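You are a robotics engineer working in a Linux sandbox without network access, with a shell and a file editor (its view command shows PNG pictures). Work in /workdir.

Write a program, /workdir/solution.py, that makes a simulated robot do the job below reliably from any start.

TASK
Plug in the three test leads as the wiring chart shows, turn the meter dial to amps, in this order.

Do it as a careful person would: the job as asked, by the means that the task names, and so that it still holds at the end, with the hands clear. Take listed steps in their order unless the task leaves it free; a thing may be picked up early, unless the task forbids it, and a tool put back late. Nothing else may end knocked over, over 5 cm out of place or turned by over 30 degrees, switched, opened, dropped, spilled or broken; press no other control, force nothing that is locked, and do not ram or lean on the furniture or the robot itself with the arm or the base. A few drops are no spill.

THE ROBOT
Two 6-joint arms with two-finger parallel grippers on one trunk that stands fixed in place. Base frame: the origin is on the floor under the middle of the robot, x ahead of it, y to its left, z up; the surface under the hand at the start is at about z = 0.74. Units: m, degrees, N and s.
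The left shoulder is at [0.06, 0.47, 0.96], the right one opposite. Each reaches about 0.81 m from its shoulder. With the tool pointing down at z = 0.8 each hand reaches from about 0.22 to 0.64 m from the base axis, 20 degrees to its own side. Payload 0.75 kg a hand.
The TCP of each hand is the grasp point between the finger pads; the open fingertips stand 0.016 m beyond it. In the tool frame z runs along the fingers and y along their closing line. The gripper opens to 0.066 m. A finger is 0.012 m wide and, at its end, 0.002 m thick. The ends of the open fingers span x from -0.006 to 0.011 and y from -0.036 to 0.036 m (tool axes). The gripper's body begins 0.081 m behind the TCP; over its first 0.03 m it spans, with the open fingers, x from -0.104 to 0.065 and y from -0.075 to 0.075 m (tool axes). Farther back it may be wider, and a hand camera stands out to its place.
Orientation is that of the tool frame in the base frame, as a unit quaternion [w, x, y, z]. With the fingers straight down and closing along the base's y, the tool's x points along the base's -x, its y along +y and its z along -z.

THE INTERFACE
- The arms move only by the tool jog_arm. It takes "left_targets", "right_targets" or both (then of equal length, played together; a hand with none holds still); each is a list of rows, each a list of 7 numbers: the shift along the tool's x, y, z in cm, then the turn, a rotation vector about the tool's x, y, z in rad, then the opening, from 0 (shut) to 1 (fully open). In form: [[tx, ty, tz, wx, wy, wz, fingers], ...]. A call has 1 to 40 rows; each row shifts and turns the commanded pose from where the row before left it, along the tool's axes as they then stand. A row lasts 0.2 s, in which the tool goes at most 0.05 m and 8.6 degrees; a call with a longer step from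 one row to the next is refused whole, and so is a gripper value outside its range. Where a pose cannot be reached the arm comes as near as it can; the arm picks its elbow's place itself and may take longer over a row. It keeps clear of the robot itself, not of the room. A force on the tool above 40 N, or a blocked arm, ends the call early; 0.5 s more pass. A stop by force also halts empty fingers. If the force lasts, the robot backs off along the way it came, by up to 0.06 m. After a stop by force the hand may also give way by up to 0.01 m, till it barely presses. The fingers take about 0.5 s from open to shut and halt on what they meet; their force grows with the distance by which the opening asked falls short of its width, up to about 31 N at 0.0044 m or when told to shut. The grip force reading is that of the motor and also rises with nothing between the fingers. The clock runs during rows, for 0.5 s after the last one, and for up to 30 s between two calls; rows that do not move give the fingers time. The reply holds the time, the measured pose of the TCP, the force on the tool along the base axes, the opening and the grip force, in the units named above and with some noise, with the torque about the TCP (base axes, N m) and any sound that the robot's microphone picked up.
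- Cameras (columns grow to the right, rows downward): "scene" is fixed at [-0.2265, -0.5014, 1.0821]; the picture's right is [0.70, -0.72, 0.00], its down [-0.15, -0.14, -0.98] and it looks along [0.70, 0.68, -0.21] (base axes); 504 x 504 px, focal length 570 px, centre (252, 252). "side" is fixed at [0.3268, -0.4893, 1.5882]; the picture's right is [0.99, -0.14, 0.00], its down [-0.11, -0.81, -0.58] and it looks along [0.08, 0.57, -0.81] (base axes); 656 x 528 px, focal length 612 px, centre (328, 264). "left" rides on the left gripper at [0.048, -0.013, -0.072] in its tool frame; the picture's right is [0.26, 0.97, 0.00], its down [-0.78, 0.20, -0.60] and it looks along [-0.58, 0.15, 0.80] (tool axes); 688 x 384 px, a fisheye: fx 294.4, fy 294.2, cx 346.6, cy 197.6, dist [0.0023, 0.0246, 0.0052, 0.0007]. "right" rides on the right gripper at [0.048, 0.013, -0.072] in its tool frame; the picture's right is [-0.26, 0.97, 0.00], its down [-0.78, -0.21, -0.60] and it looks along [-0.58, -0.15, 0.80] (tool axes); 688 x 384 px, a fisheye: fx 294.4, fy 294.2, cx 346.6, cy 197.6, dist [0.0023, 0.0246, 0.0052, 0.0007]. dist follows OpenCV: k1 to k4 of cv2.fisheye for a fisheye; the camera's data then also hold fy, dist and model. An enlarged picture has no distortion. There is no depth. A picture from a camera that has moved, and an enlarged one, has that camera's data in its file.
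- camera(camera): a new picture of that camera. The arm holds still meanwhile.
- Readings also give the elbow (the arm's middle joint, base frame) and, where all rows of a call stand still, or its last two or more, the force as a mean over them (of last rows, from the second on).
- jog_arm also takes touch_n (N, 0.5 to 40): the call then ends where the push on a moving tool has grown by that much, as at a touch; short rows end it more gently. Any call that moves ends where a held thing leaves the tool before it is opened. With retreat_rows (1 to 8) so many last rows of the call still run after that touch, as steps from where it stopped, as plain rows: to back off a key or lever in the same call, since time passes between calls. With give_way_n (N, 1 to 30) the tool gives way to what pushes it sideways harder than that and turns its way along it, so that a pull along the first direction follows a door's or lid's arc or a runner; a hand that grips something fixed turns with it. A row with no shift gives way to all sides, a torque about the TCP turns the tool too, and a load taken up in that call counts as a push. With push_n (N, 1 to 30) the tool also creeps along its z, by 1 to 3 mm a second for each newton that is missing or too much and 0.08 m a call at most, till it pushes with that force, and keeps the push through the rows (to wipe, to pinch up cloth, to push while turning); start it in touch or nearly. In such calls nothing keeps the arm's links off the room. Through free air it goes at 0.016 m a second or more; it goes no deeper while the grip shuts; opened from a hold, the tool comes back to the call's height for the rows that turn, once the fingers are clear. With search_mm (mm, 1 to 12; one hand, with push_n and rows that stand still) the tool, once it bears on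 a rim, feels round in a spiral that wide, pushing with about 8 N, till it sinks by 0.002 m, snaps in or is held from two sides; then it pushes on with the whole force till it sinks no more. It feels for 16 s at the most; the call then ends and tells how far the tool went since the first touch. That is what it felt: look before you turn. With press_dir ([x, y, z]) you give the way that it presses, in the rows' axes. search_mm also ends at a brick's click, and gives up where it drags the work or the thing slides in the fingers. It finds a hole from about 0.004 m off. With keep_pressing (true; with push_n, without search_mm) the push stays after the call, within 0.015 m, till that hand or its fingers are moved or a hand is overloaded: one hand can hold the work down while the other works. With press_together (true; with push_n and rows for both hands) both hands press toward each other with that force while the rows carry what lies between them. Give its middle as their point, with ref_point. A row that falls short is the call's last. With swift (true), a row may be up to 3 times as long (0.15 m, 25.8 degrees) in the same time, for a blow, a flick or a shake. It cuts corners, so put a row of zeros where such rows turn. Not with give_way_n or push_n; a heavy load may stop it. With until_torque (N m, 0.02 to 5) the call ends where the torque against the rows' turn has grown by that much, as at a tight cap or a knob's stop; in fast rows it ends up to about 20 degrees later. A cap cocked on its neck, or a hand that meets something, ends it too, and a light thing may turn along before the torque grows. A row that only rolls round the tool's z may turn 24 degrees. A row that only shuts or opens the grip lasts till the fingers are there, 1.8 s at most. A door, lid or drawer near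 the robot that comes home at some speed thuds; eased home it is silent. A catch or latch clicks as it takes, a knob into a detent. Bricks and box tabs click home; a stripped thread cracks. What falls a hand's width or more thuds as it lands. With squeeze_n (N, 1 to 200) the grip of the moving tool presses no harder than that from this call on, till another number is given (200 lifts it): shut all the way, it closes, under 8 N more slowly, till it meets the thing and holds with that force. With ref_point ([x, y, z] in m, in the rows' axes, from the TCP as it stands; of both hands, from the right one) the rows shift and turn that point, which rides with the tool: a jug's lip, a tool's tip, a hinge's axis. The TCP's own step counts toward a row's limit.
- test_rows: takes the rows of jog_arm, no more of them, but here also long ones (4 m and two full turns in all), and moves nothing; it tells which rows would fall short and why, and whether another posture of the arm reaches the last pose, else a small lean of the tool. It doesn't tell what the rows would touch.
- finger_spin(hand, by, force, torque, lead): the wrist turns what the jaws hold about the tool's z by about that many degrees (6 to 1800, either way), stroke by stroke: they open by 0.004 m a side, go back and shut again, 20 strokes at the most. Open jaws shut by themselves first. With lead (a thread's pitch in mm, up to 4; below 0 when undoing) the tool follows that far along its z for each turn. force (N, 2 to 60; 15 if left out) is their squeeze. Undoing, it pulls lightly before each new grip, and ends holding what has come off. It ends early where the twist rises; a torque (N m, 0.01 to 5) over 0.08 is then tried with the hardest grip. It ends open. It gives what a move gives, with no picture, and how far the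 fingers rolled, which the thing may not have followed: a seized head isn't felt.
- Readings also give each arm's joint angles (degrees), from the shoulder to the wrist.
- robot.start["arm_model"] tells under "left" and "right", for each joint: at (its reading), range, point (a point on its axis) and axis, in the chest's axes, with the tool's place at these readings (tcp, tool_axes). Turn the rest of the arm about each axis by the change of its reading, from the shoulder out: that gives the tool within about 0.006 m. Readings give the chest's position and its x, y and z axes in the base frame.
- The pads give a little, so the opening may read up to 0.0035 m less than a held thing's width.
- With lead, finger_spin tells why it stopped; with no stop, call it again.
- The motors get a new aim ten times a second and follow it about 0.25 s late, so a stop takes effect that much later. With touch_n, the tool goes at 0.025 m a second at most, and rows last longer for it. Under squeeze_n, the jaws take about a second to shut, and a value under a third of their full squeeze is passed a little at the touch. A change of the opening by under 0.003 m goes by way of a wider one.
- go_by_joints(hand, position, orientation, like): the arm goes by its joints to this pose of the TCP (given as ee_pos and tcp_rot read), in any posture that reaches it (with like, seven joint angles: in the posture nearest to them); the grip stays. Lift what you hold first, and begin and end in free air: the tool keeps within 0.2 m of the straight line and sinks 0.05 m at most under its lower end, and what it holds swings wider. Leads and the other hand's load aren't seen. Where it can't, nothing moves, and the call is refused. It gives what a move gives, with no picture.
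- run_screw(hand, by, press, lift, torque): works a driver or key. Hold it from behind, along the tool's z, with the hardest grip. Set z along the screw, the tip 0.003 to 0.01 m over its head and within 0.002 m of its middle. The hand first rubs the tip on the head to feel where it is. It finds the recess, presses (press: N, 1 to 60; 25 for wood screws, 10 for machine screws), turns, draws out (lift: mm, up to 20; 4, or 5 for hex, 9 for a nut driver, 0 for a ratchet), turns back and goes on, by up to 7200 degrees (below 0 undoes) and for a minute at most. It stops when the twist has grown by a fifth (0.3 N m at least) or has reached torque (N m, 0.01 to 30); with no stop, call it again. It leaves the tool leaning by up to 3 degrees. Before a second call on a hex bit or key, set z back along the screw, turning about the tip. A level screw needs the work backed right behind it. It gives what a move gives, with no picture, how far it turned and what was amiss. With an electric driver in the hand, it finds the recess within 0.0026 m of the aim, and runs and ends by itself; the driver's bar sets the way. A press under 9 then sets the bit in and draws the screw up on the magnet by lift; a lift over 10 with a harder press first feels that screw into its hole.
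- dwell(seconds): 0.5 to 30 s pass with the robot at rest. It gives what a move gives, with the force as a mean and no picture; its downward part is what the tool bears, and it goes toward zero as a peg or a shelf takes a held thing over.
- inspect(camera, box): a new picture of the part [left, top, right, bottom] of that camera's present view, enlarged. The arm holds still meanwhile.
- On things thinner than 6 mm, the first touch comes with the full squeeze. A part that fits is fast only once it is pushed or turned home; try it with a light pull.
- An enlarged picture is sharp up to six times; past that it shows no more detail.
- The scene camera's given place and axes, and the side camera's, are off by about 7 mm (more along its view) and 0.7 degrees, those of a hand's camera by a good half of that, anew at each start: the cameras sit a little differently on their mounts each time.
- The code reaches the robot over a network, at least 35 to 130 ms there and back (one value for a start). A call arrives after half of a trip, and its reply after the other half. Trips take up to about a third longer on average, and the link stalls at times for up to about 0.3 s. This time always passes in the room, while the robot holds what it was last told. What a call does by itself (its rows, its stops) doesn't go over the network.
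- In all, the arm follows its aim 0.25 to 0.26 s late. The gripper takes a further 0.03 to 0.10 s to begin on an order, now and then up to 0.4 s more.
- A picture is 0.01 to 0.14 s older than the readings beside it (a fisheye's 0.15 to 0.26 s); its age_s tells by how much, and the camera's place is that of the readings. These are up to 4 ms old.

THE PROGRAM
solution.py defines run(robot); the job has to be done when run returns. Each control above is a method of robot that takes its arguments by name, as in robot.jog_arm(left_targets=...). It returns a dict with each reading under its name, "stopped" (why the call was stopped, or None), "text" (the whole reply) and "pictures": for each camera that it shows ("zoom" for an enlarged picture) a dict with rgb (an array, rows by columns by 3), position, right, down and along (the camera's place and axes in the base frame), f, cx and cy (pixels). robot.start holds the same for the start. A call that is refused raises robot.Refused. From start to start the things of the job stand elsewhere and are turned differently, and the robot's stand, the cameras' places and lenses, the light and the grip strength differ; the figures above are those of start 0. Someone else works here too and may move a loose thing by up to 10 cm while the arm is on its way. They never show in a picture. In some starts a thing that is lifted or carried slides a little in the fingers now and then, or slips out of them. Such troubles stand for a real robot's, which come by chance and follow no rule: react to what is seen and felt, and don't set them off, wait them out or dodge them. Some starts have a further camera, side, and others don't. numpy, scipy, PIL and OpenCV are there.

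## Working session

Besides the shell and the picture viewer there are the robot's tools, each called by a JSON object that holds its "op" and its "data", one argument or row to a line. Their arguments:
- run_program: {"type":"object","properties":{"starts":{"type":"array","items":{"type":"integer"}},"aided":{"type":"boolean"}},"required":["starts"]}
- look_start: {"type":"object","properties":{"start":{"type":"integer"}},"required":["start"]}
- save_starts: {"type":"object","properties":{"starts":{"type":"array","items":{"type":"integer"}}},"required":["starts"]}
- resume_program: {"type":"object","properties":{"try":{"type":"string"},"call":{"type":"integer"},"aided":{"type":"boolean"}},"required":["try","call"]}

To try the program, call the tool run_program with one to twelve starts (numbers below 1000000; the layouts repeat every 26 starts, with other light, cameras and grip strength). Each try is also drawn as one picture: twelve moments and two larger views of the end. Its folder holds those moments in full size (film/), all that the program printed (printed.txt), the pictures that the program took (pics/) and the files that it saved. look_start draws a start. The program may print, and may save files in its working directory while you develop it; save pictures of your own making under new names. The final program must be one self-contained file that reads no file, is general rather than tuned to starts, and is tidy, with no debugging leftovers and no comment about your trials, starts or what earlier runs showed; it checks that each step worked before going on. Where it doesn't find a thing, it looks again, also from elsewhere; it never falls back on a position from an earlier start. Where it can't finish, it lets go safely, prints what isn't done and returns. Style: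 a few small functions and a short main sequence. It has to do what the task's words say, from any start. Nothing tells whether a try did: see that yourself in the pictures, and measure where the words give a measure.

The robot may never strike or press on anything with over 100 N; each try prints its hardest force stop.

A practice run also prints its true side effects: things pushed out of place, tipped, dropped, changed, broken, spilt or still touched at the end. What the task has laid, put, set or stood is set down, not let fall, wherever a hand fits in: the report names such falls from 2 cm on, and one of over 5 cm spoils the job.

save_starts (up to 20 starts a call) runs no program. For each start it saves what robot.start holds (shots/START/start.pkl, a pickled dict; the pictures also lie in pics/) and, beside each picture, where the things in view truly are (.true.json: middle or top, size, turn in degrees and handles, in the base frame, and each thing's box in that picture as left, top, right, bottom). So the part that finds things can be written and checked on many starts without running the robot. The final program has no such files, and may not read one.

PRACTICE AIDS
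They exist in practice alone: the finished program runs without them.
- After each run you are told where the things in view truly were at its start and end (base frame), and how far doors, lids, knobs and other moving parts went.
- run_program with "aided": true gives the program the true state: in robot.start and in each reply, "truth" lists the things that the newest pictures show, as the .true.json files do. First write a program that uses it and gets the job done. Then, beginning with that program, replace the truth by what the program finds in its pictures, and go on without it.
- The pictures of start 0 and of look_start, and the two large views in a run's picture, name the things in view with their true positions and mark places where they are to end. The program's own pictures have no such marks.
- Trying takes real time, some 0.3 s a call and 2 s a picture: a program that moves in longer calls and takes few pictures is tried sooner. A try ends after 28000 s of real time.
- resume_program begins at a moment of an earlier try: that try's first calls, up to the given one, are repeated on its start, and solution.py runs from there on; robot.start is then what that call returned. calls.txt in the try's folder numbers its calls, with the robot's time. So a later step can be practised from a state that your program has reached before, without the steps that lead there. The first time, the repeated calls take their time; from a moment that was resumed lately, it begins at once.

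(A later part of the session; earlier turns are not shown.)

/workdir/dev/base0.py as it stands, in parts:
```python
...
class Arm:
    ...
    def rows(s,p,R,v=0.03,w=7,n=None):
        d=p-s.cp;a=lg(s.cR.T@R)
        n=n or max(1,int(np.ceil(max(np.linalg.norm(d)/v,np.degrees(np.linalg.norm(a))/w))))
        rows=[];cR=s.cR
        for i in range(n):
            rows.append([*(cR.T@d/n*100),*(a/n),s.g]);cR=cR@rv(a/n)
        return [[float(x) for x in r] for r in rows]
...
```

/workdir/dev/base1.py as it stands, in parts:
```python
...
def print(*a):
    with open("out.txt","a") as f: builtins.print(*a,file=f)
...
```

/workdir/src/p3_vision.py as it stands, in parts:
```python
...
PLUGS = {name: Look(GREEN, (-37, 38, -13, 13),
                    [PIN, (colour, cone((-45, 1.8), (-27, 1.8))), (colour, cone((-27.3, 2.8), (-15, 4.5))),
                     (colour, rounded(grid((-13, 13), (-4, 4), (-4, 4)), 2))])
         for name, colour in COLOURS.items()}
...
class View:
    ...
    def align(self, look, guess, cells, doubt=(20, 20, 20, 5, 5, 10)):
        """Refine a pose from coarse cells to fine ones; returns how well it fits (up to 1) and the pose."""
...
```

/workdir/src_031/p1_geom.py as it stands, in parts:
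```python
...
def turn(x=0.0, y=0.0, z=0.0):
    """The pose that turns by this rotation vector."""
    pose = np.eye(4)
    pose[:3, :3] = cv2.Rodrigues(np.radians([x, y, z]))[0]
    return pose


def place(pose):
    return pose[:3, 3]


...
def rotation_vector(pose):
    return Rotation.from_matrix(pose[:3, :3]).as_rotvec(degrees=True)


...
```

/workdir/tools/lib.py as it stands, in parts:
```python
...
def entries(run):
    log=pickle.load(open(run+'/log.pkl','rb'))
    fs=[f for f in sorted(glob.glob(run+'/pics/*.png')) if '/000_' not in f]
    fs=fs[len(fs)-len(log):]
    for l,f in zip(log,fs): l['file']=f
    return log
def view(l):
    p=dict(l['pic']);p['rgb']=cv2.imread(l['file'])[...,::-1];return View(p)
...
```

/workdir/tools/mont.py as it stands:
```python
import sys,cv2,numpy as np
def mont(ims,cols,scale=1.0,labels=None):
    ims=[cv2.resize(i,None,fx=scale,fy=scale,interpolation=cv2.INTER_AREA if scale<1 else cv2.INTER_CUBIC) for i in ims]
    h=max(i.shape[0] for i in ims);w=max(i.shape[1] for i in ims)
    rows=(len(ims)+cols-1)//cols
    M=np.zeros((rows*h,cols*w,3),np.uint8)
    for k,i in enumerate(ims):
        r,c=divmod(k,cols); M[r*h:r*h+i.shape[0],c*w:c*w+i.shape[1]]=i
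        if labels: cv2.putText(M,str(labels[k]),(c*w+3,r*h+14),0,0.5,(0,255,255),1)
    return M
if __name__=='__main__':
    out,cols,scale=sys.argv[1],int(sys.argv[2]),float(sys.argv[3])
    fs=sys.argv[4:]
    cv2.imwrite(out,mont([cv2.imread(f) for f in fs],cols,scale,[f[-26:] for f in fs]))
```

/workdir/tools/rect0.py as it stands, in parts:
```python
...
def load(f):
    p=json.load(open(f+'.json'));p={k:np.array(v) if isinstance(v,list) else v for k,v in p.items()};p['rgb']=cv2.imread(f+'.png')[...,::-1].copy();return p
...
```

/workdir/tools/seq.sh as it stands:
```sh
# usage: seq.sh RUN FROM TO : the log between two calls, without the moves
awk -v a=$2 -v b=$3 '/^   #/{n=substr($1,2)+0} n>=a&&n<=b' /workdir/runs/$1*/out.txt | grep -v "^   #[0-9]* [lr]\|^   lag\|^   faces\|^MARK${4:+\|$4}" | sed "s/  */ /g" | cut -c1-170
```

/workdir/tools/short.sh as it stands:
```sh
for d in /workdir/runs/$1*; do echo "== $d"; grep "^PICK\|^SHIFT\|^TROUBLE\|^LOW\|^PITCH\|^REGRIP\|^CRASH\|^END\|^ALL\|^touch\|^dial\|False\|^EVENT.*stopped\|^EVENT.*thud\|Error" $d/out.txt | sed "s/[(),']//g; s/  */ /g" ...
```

{"op": "run_program", "data": {
  "starts": [54,61,49,77,36,39]
}}

```text
start 54: the program ran to its end; ended at 854 s after 583 calls; force stops 0; side effects: none; picture: runs/035_start54/film.png
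truly, at the start (base frame, m): red test lead middle [0.229, 0.015, 0.743]; red banana plug middle [0.223, 0.277, 0.746], turned -83.0 degrees; red banana plug middle [0.234, -0.247, 0.746], turned -105.0 degrees; yellow test lead middle [0.37, 0.144, 0.743]; yellow banana plug middle [0.383, 0.34, 0.746], turned -75.0 degrees; yellow banana plug middle [0.359, -0.053, 0.746], turned -155.0 degrees; black test lead middle [0.368, -0.02, 0.743]; black banana plug middle [0.294, 0.185, 0.746], turned -153.0 degrees; black banana plug middle [0.423, -0.23, 0.746], turned 24.0 degrees; meter dial middle [0.521, -0.107, 0.782], turned to 0.0 degrees (shut 0.0, open 135.0); test jig middle [0.597, 0.026, 0.759], turned -77.0 degrees; orange multimeter middle [0.533, -0.107, 0.758], turned -91.0 degrees; teal microscope camera middle [0.303, 0.398, 0.759], turned -84.0 degrees; bench supply middle [0.656, 0.252, 0.81], turned -63.0 degrees; eyepiece middle [0.438, 0.422, 0.764], turned -90.0 degrees; rubber eye cup middle [0.372, 0.422, 0.747], turned -90.0 degrees
truly, at the end (base frame, m): red test lead middle [0.471, 0.01, 0.786]; red banana plug middle [0.576, 0.178, 0.782], turned -40.0 degrees; red banana plug middle [0.451, -0.154, 0.789], turned -175.0 degrees; yellow test lead middle [0.538, -0.142, 0.828]; yellow banana plug middle [0.462, -0.177, 0.789], turned -151.0 degrees; yellow banana plug middle [0.56, -0.009, 0.781], turned 19.0 degrees; black test lead middle [0.561, 0.104, 0.797]; black banana plug middle [0.55, 0.232, 0.782], turned -49.0 degrees; black banana plug middle [0.549, 0.029, 0.781], turned -174.0 degrees; meter dial middle [0.513, -0.153, 0.782], turned to 135.0 degrees (shut 0.0, open 135.0); teal microscope camera middle [0.303,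 0.398, 0.759], turned -84.0 degrees; red column knob middle [0.303, 0.467, 0.748], turned -90.0 degrees; rubber eye cup middle [0.372, 0.422, 0.747], turned -90.0 degrees; short spacer middle [0.303, 0.536, 0.751], turned -97.0 degrees; eyepiece middle [0.438, 0.422, 0.764], turned -90.0 degrees; rubber eye cup middle [0.372, 0.492, 0.747], turned -90.0 degrees
truly, parts that move: meter dial turns from 0 (shut) to 135 (open) degrees: 0 at the start, 0 to 135 on the way, 135 at the end
Trying again: the plug didn't go into meter COM
Trying again: the left arm stopped early
Trying again: the left arm stopped early
All three leads are plugged in, and the dial points at amps.

start 61: the program ran to its end; ended at 524 s after 393 calls; force stops 0; side effects: none; picture: runs/035_start61/film.png
truly, at the start (base frame, m): red test lead middle [0.329, 0.057, 0.743]; red banana plug middle [0.298, 0.316, 0.746], turned -140.0 degrees; red banana plug middle [0.368, -0.203, 0.746], turned -35.0 degrees; yellow test lead middle [0.353, 0.043, 0.744]; yellow banana plug middle [0.369, 0.239, 0.746], turned -43.0 degrees; yellow banana plug middle [0.324, -0.152, 0.746], turned -136.0 degrees; black test lead middle [0.389, 0.094, 0.743]; black banana plug middle [0.406, 0.31, 0.746], turned -83.0 degrees; black banana plug middle [0.373, -0.123, 0.746], turned -116.0 degrees; meter dial middle [0.536, -0.131, 0.782], turned to 0.0 degrees (shut 0.0, open 135.0); bench supply middle [0.561, 0.243, 0.81], turned -59.0 degrees; teal microscope camera middle [0.303, 0.398, 0.759], turned -84.0 degrees; orange multimeter middle [0.547, -0.134, 0.758], turned -103.0 degrees; test jig middle [0.573, 0.037, 0.759], turned -63.0 degrees; rubber eye cup middle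 [0.372, 0.422, 0.747], turned -90.0 degrees; eyepiece middle [0.438, 0.422, 0.764], turned -90.0 degrees
truly, at the end (base frame, m): red test lead middle [0.433, 0.028, 0.773]; red banana plug middle [0.488, 0.164, 0.782], turned 37.0 degrees; red banana plug middle [0.488, -0.092, 0.789], turned 147.0 degrees; yellow test lead middle [0.552, -0.079, 0.872]; yellow banana plug middle [0.482, -0.117, 0.789], turned -13.0 degrees; yellow banana plug middle [0.545, 0.001, 0.781], turned 6.0 degrees; black test lead middle [0.459, 0.111, 0.781]; black banana plug middle [0.457, 0.215, 0.782], turned -44.0 degrees; black banana plug middle [0.527, 0.037, 0.781], turned -174.0 degrees; meter dial middle [0.536, -0.13, 0.782], turned to 135.0 degrees (shut 0.0, open 135.0); teal microscope camera middle [0.303, 0.398, 0.759], turned -84.0 degrees; red column knob middle [0.303, 0.467, 0.748], turned -90.0 degrees; rubber eye cup middle [0.372, 0.422, 0.747], turned -90.0 degrees; short spacer middle [0.303, 0.535, 0.751], turned -97.0 degrees; eyepiece middle [0.438, 0.422, 0.764], turned -90.0 degrees; rubber eye cup middle [0.372, 0.492, 0.747], turned -90.0 degrees
truly, parts that move: meter dial turns from 0 (shut) to 135 (open) degrees: 0 at the start, 0 to 135 on the way, 135 at the end
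All three leads are plugged in, and the dial points at amps.

start 49: the program ran to its end; ended at 623 s after 487 calls; force stops 0; side effects: none; picture: runs/035_start49/film.png
truly, at the start (base frame, m): red test lead middle [0.242, -0.016, 0.743]; red banana plug middle [0.225, 0.245, 0.746], turned -81.0 degrees; red banana plug middle [0.259, -0.278, 0.746], turned -102.0 degrees; yellow test lead middle [0.348, 0.019, 0.743]; yellow banana plug middle [0.344, 0.215, 0.746], turned -71.0 degrees; yellow banana plug middle [0.353, -0.179, 0.746], turned -102.0 degrees; black test lead middle [0.405, -0.053, 0.743]; black banana plug middle [0.442, 0.161, 0.746], turned -86.0 degrees; black banana plug middle [0.369, -0.267, 0.746], turned -122.0 degrees; meter dial middle [0.521, -0.234, 0.782], turned to 0.0 degrees (shut 0.0, open 135.0); bench supply middle [0.571, 0.137, 0.81], turned -70.0 degrees; teal microscope camera middle [0.303, 0.298, 0.759], turned -84.0 degrees; test jig middle [0.547, -0.063, 0.759], turned -84.0 degrees; orange multimeter middle [0.533, -0.232, 0.758], turned -82.0 degrees; rubber eye cup middle [0.372, 0.322, 0.747], turned -90.0 degrees; eyepiece middle [0.438, 0.322, 0.764], turned -90.0 degrees
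truly, at the end (base frame, m): red test lead middle [0.418, -0.075, 0.777]; red banana plug middle [0.485, 0.074, 0.782], turned -54.0 degrees; red banana plug middle [0.462, -0.216, 0.789], turned 157.0 degrees; yellow test lead middle [0.523, -0.138, 0.811]; yellow banana plug middle [0.508, -0.087, 0.781], turned 6.0 degrees; yellow banana plug middle [0.465, -0.241, 0.789], turned -12.0 degrees; black test lead middle [0.438, 0.033, 0.781]; black banana plug middle [0.464, 0.13, 0.782], turned -47.0 degrees; black banana plug middle [0.504, -0.048, 0.781], turned -174.0 degrees; meter dial middle [0.521, -0.234, 0.782], turned to 135.0 degrees (shut 0.0, open 135.0); short spacer middle [0.303, 0.435, 0.751], turned -97.0 degrees; red column knob middle [0.303, 0.367, 0.748], turned -90.0 degrees; teal microscope camera middle [0.303, 0.298, 0.759], turned -84.0 degrees; long spacer middle [0.303, 0.505, 0.76], turned -85.0 degrees; camera adapter middle [0.372, 0.472, 0.761], turned -90.0 degrees; rubber eye cup middle [0.372, 0.392, 0.747], turned -90.0 degrees
truly, parts that move: meter dial turns from 0 (shut) to 135 (open) degrees: 0 at the start, 0 to 135 on the way, 135 at the end
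Trying again: the plug isn't in the fingers
All three leads are plugged in, and the dial points at amps.

start 77: the program ran to its end; ended at 678 s after 302 calls; force stops 0; side effects: none; picture: runs/035_start77/film.png
truly, at the start (base frame, m): red test lead middle [0.372, -0.007, 0.743]; red banana plug middle [0.449, 0.244, 0.746], turned 155.0 degrees; red banana plug middle [0.329, -0.266, 0.746], turned 126.0 degrees; yellow test lead middle [0.375, 0.009, 0.743]; yellow banana plug middle [0.398, 0.205, 0.746], turned -79.0 degrees; yellow banana plug middle [0.351, -0.187, 0.746], turned -110.0 degrees; black test lead middle [0.482, -0.028, 0.743]; black banana plug middle [0.513, 0.187, 0.746], turned -85.0 degrees; black banana plug middle [0.452, -0.243, 0.746], turned -120.0 degrees; meter dial middle [0.596, -0.254, 0.782], turned to 0.0 degrees (shut 0.0, open 135.0); bench supply middle [0.603, 0.082, 0.81], turned -95.0 degrees; teal microscope camera middle [0.353, 0.298, 0.759], turned -84.0 degrees; test jig middle [0.557, -0.079, 0.759], turned -68.0 degrees; rubber eye cup middle [0.422, 0.322, 0.747], turned -90.0 degrees
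truly, at the end (base frame, m): red test lead middle [0.37, -0.006, 0.743]; red banana plug middle [0.449, 0.244, 0.746], turned 17.0 degrees; red banana plug middle [0.329, -0.266, 0.746], turned 39.0 degrees; yellow test lead middle [0.351, 0.001, 0.745]; yellow banana plug middle [0.283, 0.141, 0.748], turned 7.0 degrees; yellow banana plug middle [0.352, -0.183, 0.746], turned 178.0 degrees; black test lead middle [0.453, 0.031, 0.783]; black banana plug middle [0.503, 0.121, 0.782], turned 83.0 degrees; black banana plug middle [0.511, -0.075, 0.781], turned -179.0 degrees; meter dial middle [0.596, -0.254, 0.782], turned to 0.0 degrees (shut 0.0, open 135.0); short spacer middle [0.353, 0.435, 0.751], turned -97.0 degrees; red column knob middle [0.353, 0.367, 0.748], turned -90.0 degrees; teal microscope camera middle [0.353, 0.298, 0.759], turned -84.0 degrees; long spacer middle [0.353, 0.505, 0.76], turned -85.0 degrees; camera adapter middle [0.422, 0.472, 0.761], turned -90.0 degrees; rubber eye cup middle [0.422, 0.392, 0.747], turned -90.0 degrees
truly, parts that move: meter dial turns from 0 (shut) to 135 (open) degrees: 0 at the start, 0 to 0 on the way, 0 at the end
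Trying again: the yellow plug isn't where it was seen
Trying again: the yellow plug isn't where it was seen
Trying again: the yellow plug isn't where it was seen
Trying again: the yellow plug isn't where it was seen
Trying again: the yellow plug isn't where it was seen
Trying again: the yellow plug isn't where it was seen
Trying again: the yellow plug isn't where it was seen
Trying again: the yellow plug isn't where it was seen
Not done: the plug for jig +, the plug for meter COM, the plug for supply +, the plug for meter A, the dial

start 36: the program ran to its end; ended at 453 s after 315 calls; force stops 0; side effects: none; picture: runs/035_start36/film.png
truly, at the start (base frame, m): red test lead middle [0.279, -0.031, 0.743]; red banana plug middle [0.273, 0.231, 0.746], turned -83.0 degrees; red banana plug middle [0.285, -0.293, 0.746], turned -105.0 degrees; yellow test lead middle [0.321, 0.045, 0.743]; yellow banana plug middle [0.308, 0.241, 0.746], turned -69.0 degrees; yellow banana plug middle [0.335, -0.152, 0.746], turned -99.0 degrees; black test lead middle [0.409, 0.051, 0.743]; black banana plug middle [0.397, 0.267, 0.746], turned -74.0 degrees; black banana plug middle [0.421, -0.166, 0.746], turned -109.0 degrees; meter dial middle [0.552, -0.19, 0.782], turned to 0.0 degrees (shut 0.0, open 135.0); bench supply middle [0.576, 0.162, 0.81], turned -83.0 degrees; teal microscope camera middle [0.303, 0.348, 0.759], turned -84.0 degrees; eyepiece middle [0.438, 0.372, 0.764], turned -90.0 degrees; rubber eye cup middle [0.372, 0.372, 0.747], turned -90.0 degrees; test jig middle [0.603, -0.013, 0.759], turned -74.0 degrees; red column knob middle [0.303, 0.417, 0.748], turned -90.0 degrees
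truly, at the end (base frame, m): red test lead middle [0.443, -0.023, 0.777]; red banana plug middle [0.477, 0.121, 0.782], turned -68.0 degrees; red banana plug middle [0.5, -0.156, 0.789], turned 142.0 degrees; yellow test lead middle [0.563, -0.133, 0.875]; yellow banana plug middle [0.497, -0.182, 0.789], turned -18.0 degrees; yellow banana plug middle [0.568, -0.044, 0.781], turned 96.0 degrees; black test lead middle [0.46, 0.081, 0.786]; black banana plug middle [0.47, 0.18, 0.782], turned 93.0 degrees; black banana plug middle [0.557, -0.005, 0.782], turned -164.0 degrees; meter dial middle [0.552, -0.19, 0.782], turned to 134.0 degrees (shut 0.0, open 135.0); teal microscope camera middle [0.303, 0.348, 0.759], turned -84.0 degrees; red column knob middle [0.303, 0.417, 0.748], turned -90.0 degrees; short spacer middle [0.303, 0.485, 0.751], turned -97.0 degrees; rubber eye cup middle [0.372, 0.372, 0.747], turned -90.0 degrees; rubber eye cup middle [0.372, 0.442, 0.747], turned -90.0 degrees; long spacer middle [0.303, 0.555, 0.76], turned -85.0 degrees
truly, parts that move: meter dial turns from 0 (shut) to 135 (open) degrees: 0 at the start, 0 to 134 on the way, 134 at the end
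All three leads are plugged in, and the dial points at amps.

start 39: the program ran to its end; ended at 425 s after 307 calls; force stops 0; side effects: none; picture: runs/035_start39/film.png
truly, at the start (base frame, m): red test lead middle [0.31, -0.111, 0.743]; red banana plug middle [0.341, 0.149, 0.746], turned -91.0 degrees; red banana plug middle [0.279, -0.371, 0.746], turned -113.0 degrees; yellow test lead middle [0.356, -0.069, 0.743]; yellow banana plug middle [0.376, 0.127, 0.746], turned -78.0 degrees; yellow banana plug middle [0.337, -0.265, 0.746], turned -109.0 degrees; black test lead middle [0.471, -0.172, 0.743]; black banana plug middle [0.458, 0.045, 0.746], turned 65.0 degrees; black banana plug middle [0.511, -0.386, 0.746], turned -175.0 degrees; meter dial middle [0.572, -0.276, 0.782], turned to 0.0 degrees (shut 0.0, open 135.0); teal microscope camera middle [0.353, 0.248, 0.759], turned -84.0 degrees; bench supply middle [0.595, 0.059, 0.81], turned -77.0 degrees; rubber eye cup middle [0.422, 0.272, 0.747], turned -90.0 degrees; red column knob middle [0.353, 0.317, 0.748], turned -90.0 degrees; eyepiece middle [0.488, 0.272, 0.764], turned -90.0 degrees; test jig middle [0.573, -0.124, 0.759], turned -74.0 degrees
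truly, at the end (base frame, m): red test lead middle [0.447, -0.13, 0.777]; red banana plug middle [0.502, 0.006, 0.782], turned -75.0 degrees; red banana plug middle [0.514, -0.261, 0.789], turned 162.0 degrees; yellow test lead middle [0.555, -0.233, 0.886]; yellow banana plug middle [0.538, -0.155, 0.781], turned 7.0 degrees; yellow banana plug middle [0.519, -0.287, 0.789], turned 160.0 degrees; black test lead middle [0.497, 0.009, 0.84]; black banana plug middle [0.488, 0.065, 0.782], turned 103.0 degrees; black banana plug middle [0.527, -0.117, 0.781], turned 177.0 degrees; meter dial middle [0.574, -0.277, 0.782], turned to 134.9 degrees (shut 0.0, open 135.0); long spacer middle [0.353, 0.456, 0.76], turned -85.0 degrees; short spacer middle [0.353, 0.386, 0.751], turned -97.0 degrees; red column knob middle [0.353, 0.317, 0.748], turned -90.0 degrees; camera adapter middle [0.422, 0.422, 0.761], turned -90.0 degrees; teal microscope camera middle [0.353, 0.248, 0.759], turned -84.0 degrees; rubber eye cup middle [0.422, 0.342, 0.747], turned -90.0 degrees
truly, parts that move: meter dial turns from 0 (shut) to 135 (open) degrees: 0 at the start, 0 to 135 on the way, 134.9 at the end
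All three leads are plugged in, and the dial points at amps.
```

```bash
cd /workdir; sh tools/short.sh 035
```

```text
== /workdir/runs/035_start36
PICK black 425 -160 742|-80 right for jig - [40. 0. 24.]
PICK black 394 237 737|107 left for supply - [ 40. 0. -24.]
SHIFT yellow 305 238 749|95 left to 407 -12 757|-9 [18. 0. 0.]
PICK yellow 423 -9 744|-35 right for meter COM [40. 7. 24.]
PICK yellow 348 -160 747|-152 right for jig + [33. 0. 0.]
PICK red 271 227 744|92 left for supply + [40. 0. 12.]
PICK red 292 -285 742|-84 right for meter A [40. 0. 0.]
dial 0.64 moved [ 11.9 -10.4 -13.4] [ 2.4 -0.8 1.9] angle 2.9999999999999973
dial 0.69 moved [-0.8 -1.9 0.1] [-0. 0.1 0.4] angle 135.0
ALL DONE
END t 452.7 rt 584
== /workdir/runs/035_start39
PICK black 464 46 739|98 right for supply - [ 40. -7. -24.]
PICK black 489 -234 743|-101 right for jig - [40. 0. 24.]
touch [ 0.8 -1.4 -0.7]
PICK yellow 379 128 746|85 right for jig + [40. 0. 0.]
PICK yellow 333 -256 755|177 right for meter COM [40. 0. 24.]
PICK red 344 150 745|84 left for supply + [40. 0. 0.]
PICK red 282 -371 745|-95 right for meter A [40. 0. 0.]
dial 0.66 moved [ 1.9 -13.2 -8. ] [-1.1 -0.2 1.1] angle 4.762545974004379e-15
dial 0.67 moved [-0.1 0.2 0.3] [ 0.1 0. -0. ] angle 135.0
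ALL DONE
END t 424.8 rt 570
== /workdir/runs/035_start49
PICK black 445 158 741|79 left for supply - [ 40. -7. -24.]
REGRIP
PICK black 370 -244 744|-92 right for jig - [40. 0. 0.]
touch [ 1.7 -1.5 -1.6]
touch [ 1.2 -0.6 -0.8]
SHIFT yellow 346 213 747|91 left to 315 120 757|91 [7. 0. 0.]
PICK yellow 319 138 745|75 right for jig + [40. 0. 24.]
PITCH 20 [np.float640.68 np.float640.69 np.float640.69]
PITCH 20 [np.float640.75 np.float640.71 np.float640.71]
PITCH 20 [np.float640.75]
touch [ 2.4 -1.1 -1.4]
touch [3.1 0.4 0.5]
touch [-4.5 -0.6 -4.5]
touch [-0.7 0.2 1.1]
REGRIP
PICK yellow 380 -196 745|-146 right for meter COM [33. 0. 0.]
TROUBLE #293 the plug isnt in the fingers
SHIFT yellow 381 -196 748|-148 right to 294 -173 756|-163 [-4. 0. 0.]
PICK yellow 278 -162 747|-161 right for meter COM [ 40. 0. -12.]
PICK red 227 248 745|92 left for supply + [40. 14. 24.]
REGRIP
PICK red 242 -245 745|-91 right for meter A [ 40. -7. -24.]
dial 0.62 moved [-16.6 10.4 12.1] [-0.5 4.2 1.6] angle 2.999999999999999
dial 0.59 moved [ 0.3 -0.2 2.1] [ 0.9 0.1 -0. ] angle 135.00000000000003
ALL DONE
END t 623.5 rt 829
== /workdir/runs/035_start54
PICK black 302 188 740|109 left for supply - [40. 0. 0.]
SHIFT black 424 -172 735|-90 right to 315 49 757|-150 [-26. 0. 0.]
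PICK black 320 68 745|-173 left for jig - [40. 0. 12.]
SHIFT yellow 388 346 748|88 left to 382 -100 757|-46 [29. 0. 0.]
PICK yellow 375 -80 747|-97 left for meter COM [ 40. 7. -12.]
PITCH 25 [np.float640.65 np.float640.71 np.float640.7]
PITCH 25 [np.float640.73 np.float640.69 np.float640.68]
PITCH 25 [np.float640.79]
touch [ 3.3 -0.6 -0.3]
touch [-2.5 1.4 -4. ]
touch [ 4.5 1.8 -6.6]
touch [ 0.4 -0.2 -1.1]
touch [-0.2 -1.6 -2.5]
touch [ 3.9 1.1 -6.4]
RESULT meter COM False
TROUBLE #248 the plug didnt go into meter COM
SHIFT yellow 376 -56 750|173 right to 315 -74 757|128 [-26. 0. 0.]
PICK yellow 321 -97 751|133 right for jig + [40. 0. 0.]
LOW socket 0.1233027446518205
SHIFT yellow 511 -50 743|-57 left to 361 -136 756|-72 [40. 0. 0.]
PICK yellow 406 -167 747|-79 right for meter COM [40. 0. 12.]
PICK red 251 309 748|91 left for supply + [40. 7. 12.]
TROUBLE #429 the left arm stopped early
PICK red 250 308 741|91 left for supply + [40. 0. 24.]
PITCH 33 [np.float640.63 np.float640.61 np.float640.64]
PITCH 33 [np.float640.47]
TROUBLE #449 the left arm stopped early
PICK red 247 309 738|95 left for supply + [40. 0. 24.]
PICK red 257 -244 734|-114 right for meter A [33. 0. 0.]
dial 0.39 moved [ 19.9 -19.9 -17.6] [-4.1 -0.2 3.8] angle 2.9999999999999982
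dial 0.58 moved [-7. -0.9 -7.9] [ 3. -3.4 -1.1] angle 6.983258323643233e-15
dial 0.54 moved [ 3. -2. -3.2] [-1. -3.1 0.3] angle 6.999775147907736e-15
dial 0.42 moved [23.7 -3.1 0.9] [-0.1 -0.2 14.4] angle 108.0
dial 0.46 moved [25.3 -7.7 -0.6] [-2.4 -2.6 12.3] angle 141.0
ALL DONE
END t 854.3 rt 1072
== /workdir/runs/035_start61
PICK black 409 305 742|82 left for supply - [ 40. -14. -24.]
touch [3.7 1.5 0.8]
touch [-3. 0.6 3.1]
touch [-0. -2.1 -0.4]
touch [-1.8 -0.8 2.3]
touch [ 1.2 -3.1 4.8]
PICK black 375 -99 739|-86 left for jig - [40. 0. 0.]
SHIFT yellow 371 231 746|84 left to 270 -132 756|-110 [40. 0. 0.]
PICK yellow 286 -137 747|-106 right for meter COM [40. 0. 12.]
PICK yellow 346 -175 749|-129 right for jig + [33. 0. 12.]
LOW socket 0.2539236076256998
PICK red 303 311 742|94 left for supply + [40. 0. 0.]
REGRIP
PICK red 367 -194 744|-81 right for meter A [40. 0. 0.]
dial 0.63 moved [ 12.8 1. -10.9] [ 1.5 -1.1 -1.5] angle 8.90567429667453e-15
dial 0.71 moved [-1.2 0.5 0.7] [-0.1 0.2 -0.5] angle 135.0
ALL DONE
END t 524.0 rt 712
== /workdir/runs/035_start77
SHIFT black 518 184 740|82 left to 365 172 757|82 [-26. -10. -15.]
PICK black 370 179 738|78 left for supply - [40. 0. 0.]
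PICK black 457 -216 742|-76 right for jig - [40. 0. 12.]
touch [-0.9 -0.1 -1. ]
SHIFT yellow 400 202 747|83 left to 291 118 757|98 [7. 0. 0.]
PICK yellow 283 138 752|97 right for jig + [33. 0. 0.]
PITCH 46 [np.float640.52 np.float640.65 np.float640.66]
PITCH 46 [np.float640.0 np.float64-0.04 np.float64-0.04]
TROUBLE #171 the yellow plug isnt where it was seen
PICK yellow 283 138 751|97 right for jig + [40. 0. 12.]
PITCH 42 [np.float640.54 np.float640.66 np.float640.66]
PITCH 15 [np.float640.01 np.float640.04 np.float64-0.03]
TROUBLE #189 the yellow plug isnt where it was seen
PICK yellow 284 138 749|97 right for jig + [ 26. 0. -12.]
PITCH 48 [np.float640.52 np.float640.65 np.float640.65]
PITCH 48 [np.float640.0 np.float64-0.04 np.float64-0.04]
TROUBLE #207 the yellow plug isnt where it was seen
PICK yellow 284 138 750|97 right for jig + [33. 0. 0.]
PITCH 46 [np.float640.53 np.float640.65 np.float640.66]
PITCH 46 [np.float640.0 np.float64-0.04 np.float64-0.04]
TROUBLE #225 the yellow plug isnt where it was seen
PICK yellow 283 138 751|97 right for jig + [40. 0. 12.]
PITCH 41 [np.float640.54 np.float640.65 np.float640.66]
PITCH 40 [np.float640.15 np.float640.11 np.float640.11]
TROUBLE #243 the yellow plug isnt where it was seen
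PICK yellow 283 138 751|97 right for jig + [ 40. 0. -12.]
PITCH 43 [np.float640.5 np.float640.67 np.float640.68]
PITCH 42 [np.float640.17 np.float640.15 np.float640.13]
TROUBLE #261 the yellow plug isnt where it was seen
PICK yellow 284 138 750|97 right for jig + [26. -7. 12.]
PITCH 50 [np.float640.5 np.float640.66 np.float640.67]
PITCH 50 [np.float640.0 np.float64-0.04 np.float64-0.04]
TROUBLE #279 the yellow plug isnt where it was seen
PICK yellow 284 138 750|97 right for jig + [ 26. 0. -12.]
PITCH 48 [np.float640.53 np.float640.64 np.float640.65]
PITCH 48 [np.float640.0 np.float64-0.04 np.float64-0.04]
TROUBLE #297 the yellow plug isnt where it was seen
END t 677.6 rt 715
```

```bash
cd /workdir && cat > tools/heldset.py <<'E'
from lib import *
import re
def heldset(*pats):
    out=[]
    for run in sorted(sum([glob.glob('runs/'+a+'*') for a in pats],[])):
        E={l['n']:l for l in entries(run)};cur=None;n=0
        for s in open(run+'/out.txt'):
            m=re.match(r'   #(\d+) pic',s)
            if m: n=int(m[1])
            if s.startswith(('PICK','SHIFT')): hold=[float(x) for x in s[s.rindex('[')+1:s.rindex(']')].split()];cur=None
            if s.startswith('in hand'): cur=dict(run=run,n=n,l=E[n],hold=hold,ev='',d={})
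            if cur is None: continue
            if s.startswith('INSERT'): out.append(cur);cur['sock']=s.split("'")[1]
            m=re.match(r'  push (\d+) \[ *(\S+)',s)
            if m: cur['d'][int(m[1])]=float(m[2]);cur['f']=int(m[1]) if 'R' not in cur['ev'] else 25
            if s.startswith('touch'): cur['ev']+='J' if float(s[7:].split()[0])>2.2 else 't'
            if s.startswith('REGRIP'): cur['ev']+='R'
            if s.startswith('RESULT') and 'False' in s: cur['ev']+='!'
            if s.startswith('pin at'): cur['pin']=[float(x) for x in s[8:s.index(']')].split()]
    return out
E
cat > /tmp/a.py <<'E'
import sys; sys.path.insert(0,'tools')
from heldset import *
H=heldset('031','034','035'); rows=[]
for h in H:
    l=h['l'];r=[]
    for pal,win,dz in((hues,(8,36,-10,10),.01),(tones,(-30,36,-10,10),.01),(tones,(-30,36,-10,10),10)):
        v=view(l);v.pose=l['pose'];v.palette=pal;look=PLUGS[l['colour']]._replace(window=win)
        sc,P=max((v.align(look,l['plug']@turn(y=p),(.6,.3,.15),(10,10,dz,.01,15,1)) for p in(-10,0,15)),key=lambda x:x[0])
        r+=[rotation_vector(inv(l['plug'])@P)[1],sc*100]
    r.append(place(inv(l['plug'])@P)[2])
    rows.append((l['colour'],h.get('f',0),'%s:%d %s %s'%(h['run'][6:].replace('_start','/'),h['n'],h['sock'][0],h['ev']),np.int32(h['hold']).tolist(),np.int32(np.round(r)).tolist()))
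for r in sorted(rows): print(r[0][0],*[str(x).replace(', ',' ') for x in r[1:]])
E
python3 /tmp/a.py
```

```text
b 9 31/7:83 j t [40 0 12] [15 54 7 37 2 37 -1]
b 9 35/77:96 j t [40 0 12] [11 69 14 39 3 40 -2]
b 11 31/2:103 j tttt [40 0 24] [19 59 25 36 3 38 -4]
b 11 31/9:130 j  [40 0 0] [-1 62 14 36 0 39 -2]
b 11 34/33:86 j  [40 7 0] [12 59 7 34 -4 32 -4]
b 11 35/36:28 j  [40 0 24] [0 55 10 42 0 44 -2]
b 11 35/61:138 j  [40 0 0] [15 70 17 46 1 47 -3]
b 13 31/14:81 s  [40 0 0] [13 63 13 36 1 41 -2]
b 13 31/2:24 s ttt [40 0 0] [13 63 12 33 -1 40 -3]
b 13 31/9:74 s t [40 0 -24] [14 65 13 34 0 39 -3]
b 13 34/28:24 s  [40 0 0] [10 62 7 39 0 40 -1]
b 13 34/35:85 j t [40 0 0] [12 64 13 36 1 37 -2]
b 13 35/39:74 j t [40 0 24] [-12 31 -3 29 -5 35 -2]
b 15 31/0:24 s  [40 0 -24] [15 60 11 40 -3 45 -2]
b 15 31/0:71 j t [40 0 -12] [1 45 1 27 3 30 -5]
b 15 31/14:127 j  [40 0 24] [14 68 16 41 3 44 -2]
b 15 31/5:49 s  [33 -14 -24] [14 60 18 30 2 40 -4]
b 15 34/26:34 s  [40 0 -24] [15 63 13 40 -1 42 -2]
b 15 34/51:57 s  [40 0 0] [9 72 8 41 -3 43 -1]
b 15 35/36:69 s  [40 0 -24] [11 53 13 31 -2 40 -3]
b 15 35/54:23 s  [40 0 0] [14 68 13 40 -3 44 -3]
b 15 35/54:93 j  [40 0 12] [13 63 12 36 2 40 -2]
b 15 35/61:26 s Jtttt [40 -14 -24] [16 62 15 36 -1 40 -3]
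b 15 35/77:54 s  [40 0 0] [15 68 19 32 -1 42 -5]
b 17 31/5:93 j  [40 0 24] [11 70 15 40 -2 43 -3]
b 17 34/41:85 j  [40 14 0] [10 56 11 38 1 40 -2]
b 17 34/51:99 j  [40 0 12] [10 66 10 46 0 46 -1]
b 17 35/49:85 j tt [40 0 0] [-7 72 0 35 -1 40 5]
b 19 34/26:90 j  [40 0 -12] [14 44 -3 29 3 33 -3]
b 19 35/39:28 s  [40 -7 -24] [-1 40 16 31 -4 37 -3]
b 21 34/28:99 j ttt [40 0 0] [3 55 6 37 4 35 -3]
b 25 31/7:23 s R [40 -14 -24] [7 64 4 44 -1 45 -1]
b 25 34/33:27 s R [40 -14 -24] [-5 58 2 32 1 35 -10]
b 25 34/35:28 s R [40 -14 -24] [-2 58 12 31 -1 36 -2]
b 25 34/41:24 s R [40 0 -24] [8 65 6 39 -5 43 -1]
b 25 35/49:27 s R [40 -7 -24] [-5 55 -5 33 -6 35 -1]
r 0 31/0:258 m  [40 0 12] [12 65 18 46 2 49 -2]
r 0 31/0:304 m  [40 0 0] [12 66 11 52 11 52 0]
r 0 31/0:350 m  [40 0 0] [16 65 13 49 15 50 1]
r 0 31/0:397 m  [40 0 -12] [17 61 8 44 18 54 2]
r 0 31/7:340 m  [40 0 0] [7 61 14 46 -1 50 -2]
r 0 31/7:386 m  [40 0 -12] [15 65 6 47 15 49 2]
r 0 31/9:475 m  [40 0 0] [12 69 17 53 2 54 -2]
r 3 34/26:269 m  [40 0 12] [10 60 18 48 3 49 -2]
r 5 34/41:305 m  [40 0 0] [6 77 17 47 1 55 -2]
r 7 35/49:446 m  [40 -7 -24] [13 73 16 49 -2 51 -2]
r 9 31/14:308 m t [40 0 12] [12 78 19 59 8 65 -2]
r 9 35/36:275 m  [40 0 0] [12 72 15 52 1 55 -2]
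r 9 35/61:356 m  [40 0 0] [8 64 19 46 1 52 -2]
r 11 34/33:287 m t [40 0 0] [11 69 16 48 -3 55 -3]
r 11 34/35:309 m  [40 0 0] [11 69 14 57 2 59 -2]
r 11 34/51:632 m  [40 0 12] [11 76 15 51 -2 51 -2]
r 13 31/14:261 s  [40 0 12] [12 75 13 53 2 55 -1]
r 13 31/5:220 m  [40 0 0] [11 74 17 50 0 56 -2]
r 13 31/9:420 s t [40 0 0] [12 64 17 53 2 55 -2]
r 13 34/33:242 s  [40 0 0] [6 71 9 45 -3 44 -3]
r 15 31/5:261 s  [40 0 0] [10 77 17 55 -1 63 -2]
r 15 31/7:292 s  [40 0 0] [12 75 16 55 1 58 -2]
r 15 34/26:224 s  [40 0 0] [13 63 15 47 1 49 -2]
r 15 34/41:259 s  [40 0 0] [13 65 12 47 -1 53 -2]
r 15 35/36:229 s  [40 0 12] [-2 56 13 47 1 49 -2]
r 15 35/39:222 s  [40 0 0] [7 65 11 55 -1 59 -2]
r 15 35/39:266 m  [40 0 0] [-1 79 11 54 -2 60 -3]
r 15 35/54:477 s  [40 0 24] [8 65 10 50 -3 55 -2]
r 15 35/54:523 m  [33 0 0] [17 77 26 50 3 61 -4]
r 17 31/0:211 s  [40 0 0] [7 65 10 52 -2 56 -2]
r 19 34/51:584 s  [33 -14 -12] [9 61 24 47 1 52 -2]
r 23 31/0:443 m RRR! [40 0 0] [19 43 14 33 20 59 6]
r 23 31/7:433 m JRRR! [40 0 12] [21 46 11 32 24 60 7]
r 23 34/35:263 s  [40 0 0] [8 65 14 52 2 56 -2]
r 25 35/49:391 s R [40 14 24] [1 76 9 53 -5 59 -1]
r 25 35/61:298 s R [40 0 0] [12 70 15 55 2 58 -2]
y 0 31/2:200 j  [40 0 0] [8 63 18 44 0 48 -3]
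y 0 31/2:363 j  [40 0 12] [17 57 16 43 20 49 3]
y 0 31/2:494 j  [40 0 -24] [12 66 12 51 10 50 0]
y 0 31/9:170 j  [40 0 0] [9 65 13 45 0 48 -2]
y 5 31/0:127 j  [40 0 0] [7 62 10 47 -1 48 -1]
y 9 31/14:218 m  [40 0 0] [0 74 11 44 -1 48 -2]
y 9 31/2:245 j tttttt! [40 0 -12] [19 59 14 41 22 46 3]
y 9 31/7:139 j t [26 0 0] [15 61 -5 44 3 53 -3]
y 9 31/9:213 j tJtttt! [26 -14 -12] [8 64 8 43 8 44 0]
y 11 31/14:173 j  [40 0 0] [10 73 11 52 2 51 -1]
y 11 31/5:137 j  [40 0 -12] [10 53 13 46 1 46 -2]
y 11 34/33:128 j  [26 0 0] [0 66 5 36 -2 39 -2]
y 11 34/51:262 j tttttt! [33 0 12] [16 56 9 37 19 51 4]
y 11 35/54:165 m JtJttJ! [40 7 -12] [-4 48 -4 30 -6 49 -7]
y 11 35/61:211 m  [40 0 12] [-1 56 17 34 -1 43 -4]
y 13 31/0:167 m  [33 -7 -24] [12 54 -7 38 2 44 -3]
y 13 31/5:179 m  [26 0 -12] [2 65 27 44 5 49 -2]
y 13 31/9:379 m  [40 0 12] [-3 68 16 44 -1 50 -1]
y 13 34/51:527 m t [33 0 0] [-10 27 -5 35 2 47 -4]
y 13 35/36:189 j  [33 0 0] [0 70 20 39 2 49 -2]
y 13 35/49:350 m  [40 0 -12] [9 70 14 45 -1 46 -2]
y 15 31/9:336 j  [26 -14 -24] [3 67 2 49 2 50 1]
y 15 34/26:180 m  [26 -7 -24] [16 52 -6 39 6 51 -5]
y 15 34/33:199 m  [40 0 0] [-1 72 15 46 2 52 -3]
y 15 34/35:220 m  [26 0 0] [13 64 14 35 9 37 -1]
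y 15 34/41:172 m ttt [33 0 12] [14 46 14 38 5 40 -1]
y 15 35/39:176 m  [40 0 24] [-2 80 9 40 -4 46 -2]
y 15 35/54:394 m  [40 0 12] [9 64 14 56 0 57 -2]
y 17 35/39:131 j  [40 0 0] [0 57 14 44 -2 47 -2]
y 19 34/28:340 m  [33 14 24] [-5 48 -15 43 -4 49 -5]
y 19 34/41:128 j  [40 0 0] [8 67 11 48 -1 50 -2]
y 19 34/51:434 j tt [40 0 -12] [6 62 7 50 3 49 -1]
y 19 35/54:313 j  [40 0 0] [7 70 16 40 -2 49 -3]
y 19 35/61:254 j  [33 0 12] [11 64 -11 33 -1 46 -4]
y 21 34/26:135 j  [40 0 0] [12 59 13 46 3 46 -2]
y 21 35/36:144 m  [40 7 24] [-7 80 1 49 -7 51 -1]
y 23 31/7:233 m t [40 0 -12] [8 63 13 43 9 42 -1]
y 25 34/28:268 j RRR! [40 0 12] [3 40 8 25 23 30 9]
y 25 34/35:166 j R [40 0 12] [14 49 -1 35 19 47 6]
y 25 35/49:189 j JJttR [40 0 24] [18 46 6 30 -9 47 -6]
```

```bash
cd /workdir && grep -B3 "^EVENT #4[24]9" runs/035_start54/out.txt | cut -c1-260; sh tools/seq.sh 035_start54 540 600 | grep -v "^ turn" | head -40;  python3 - <<'E'
import pickle
for r,a,b in (('035_start77',160,175),('035_start54',530,600)):
    L=pickle.load(open(f'runs/{r}/log.pkl','rb'));print([l['n'] for l in L if a<l['n']<b])
E
```

```text
   #428 l4 t=635.1 rt=843 p=[241.5 263.2 768.8] q=[ 58  38 107 -13  77 -12] F=[-5.2  7.9  3.8] w=25.9
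   lag [0.09, 1.03, -0.39, -0.17, 0.57, 0.09] way [1, 1, -1, -1, 1, 1] miss [ 2.6 -2.  -0.7]
   #429 l1 t=635.9 rt=843 p=[239.3 263.7 766.9] q=[ 58  39 107 -13  78 -11] F=[-3.9  7.8  3.6] w=25.9
EVENT #429  ["left hand out of reach, approached as far as the arm can: row 1 (row 1: the arm would meet the robot's body; short by 0.004 m and 1.0 degrees)"]
--
   #448 l4 t=675.6 rt=876 p=[230.7 275.6 758.7] q=[ 44  22 131  10  42 -36] F=[ 8.5  7.2 29. ] w=30.3
   lag [1.32, 0.7, 0.41, 0.81, -0.96, -0.76] way [1, 1, 1, 1, -1, -1] miss [5.  1.2 5.4]
   #449 l1 t=676.4 rt=877 p=[230.5 275.5 758.7] q=[ 44  21 131  10  42 -36] F=[10.4 11.1 32.9] w=31.1
EVENT #449  ["left hand out of reach, approached as far as the arm can: row 1 (row 1: the arm would meet the robot's body; short by 0.006 m and 1.0 degrees)"]
 push 13 [10.4 -1. 0.5] [0 1 0] s [18 9 3] F [ 8 12 2]
EVENT #541 ['heard: snap']
 push 15 [14.2 -0.5 1. ] [ 0 -1 1] s [20 9 4] F [12 13 0]
RESULT ('meter', 'A') True
 #543 pic
socket 0.5 moved [-1.2 -0.2 -0.4] tilt [ 3.2 3.9 -0. ]
pin at [15.2 -0.5 1.3] [-0.1 -0.4 0.7]
 #548 pic
dial 0.39 moved [ 19.9 -19.9 -17.6] [-4.1 -0.2 3.8] angle 2.9999999999999982
at dial 20 [ 6.8 11.3 -0.3] [24. 60. 50. 38. 76. 83.]
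 #563 pic
dial 0.58 moved [-7. -0.9 -7.9] [ 3. -3.4 -1.1] angle 6.983258323643233e-15
 #565 pic
dial 0.54 moved [ 3. -2. -3.2] [-1. -3.1 0.3] angle 6.999775147907736e-15
at dial 20 [ 6.2 12. 2.7] [26. 58. 52. 35. 72. 85.]
EVENT #570 ['heard: click']
EVENT #573 ['heard: click']
EVENT #578 ['heard: click']
 #580 pic
dial 0.42 moved [23.7 -3.1 0.9] [-0.1 -0.2 14.4] angle 108.0
 #582 pic
dial 0.46 moved [25.3 -7.7 -0.6] [-2.4 -2.6 12.3] angle 141.0
ALL DONE
END t 854.3 rt 1072
[166, 169, 171]
[543, 548, 563, 565, 580, 582]
```

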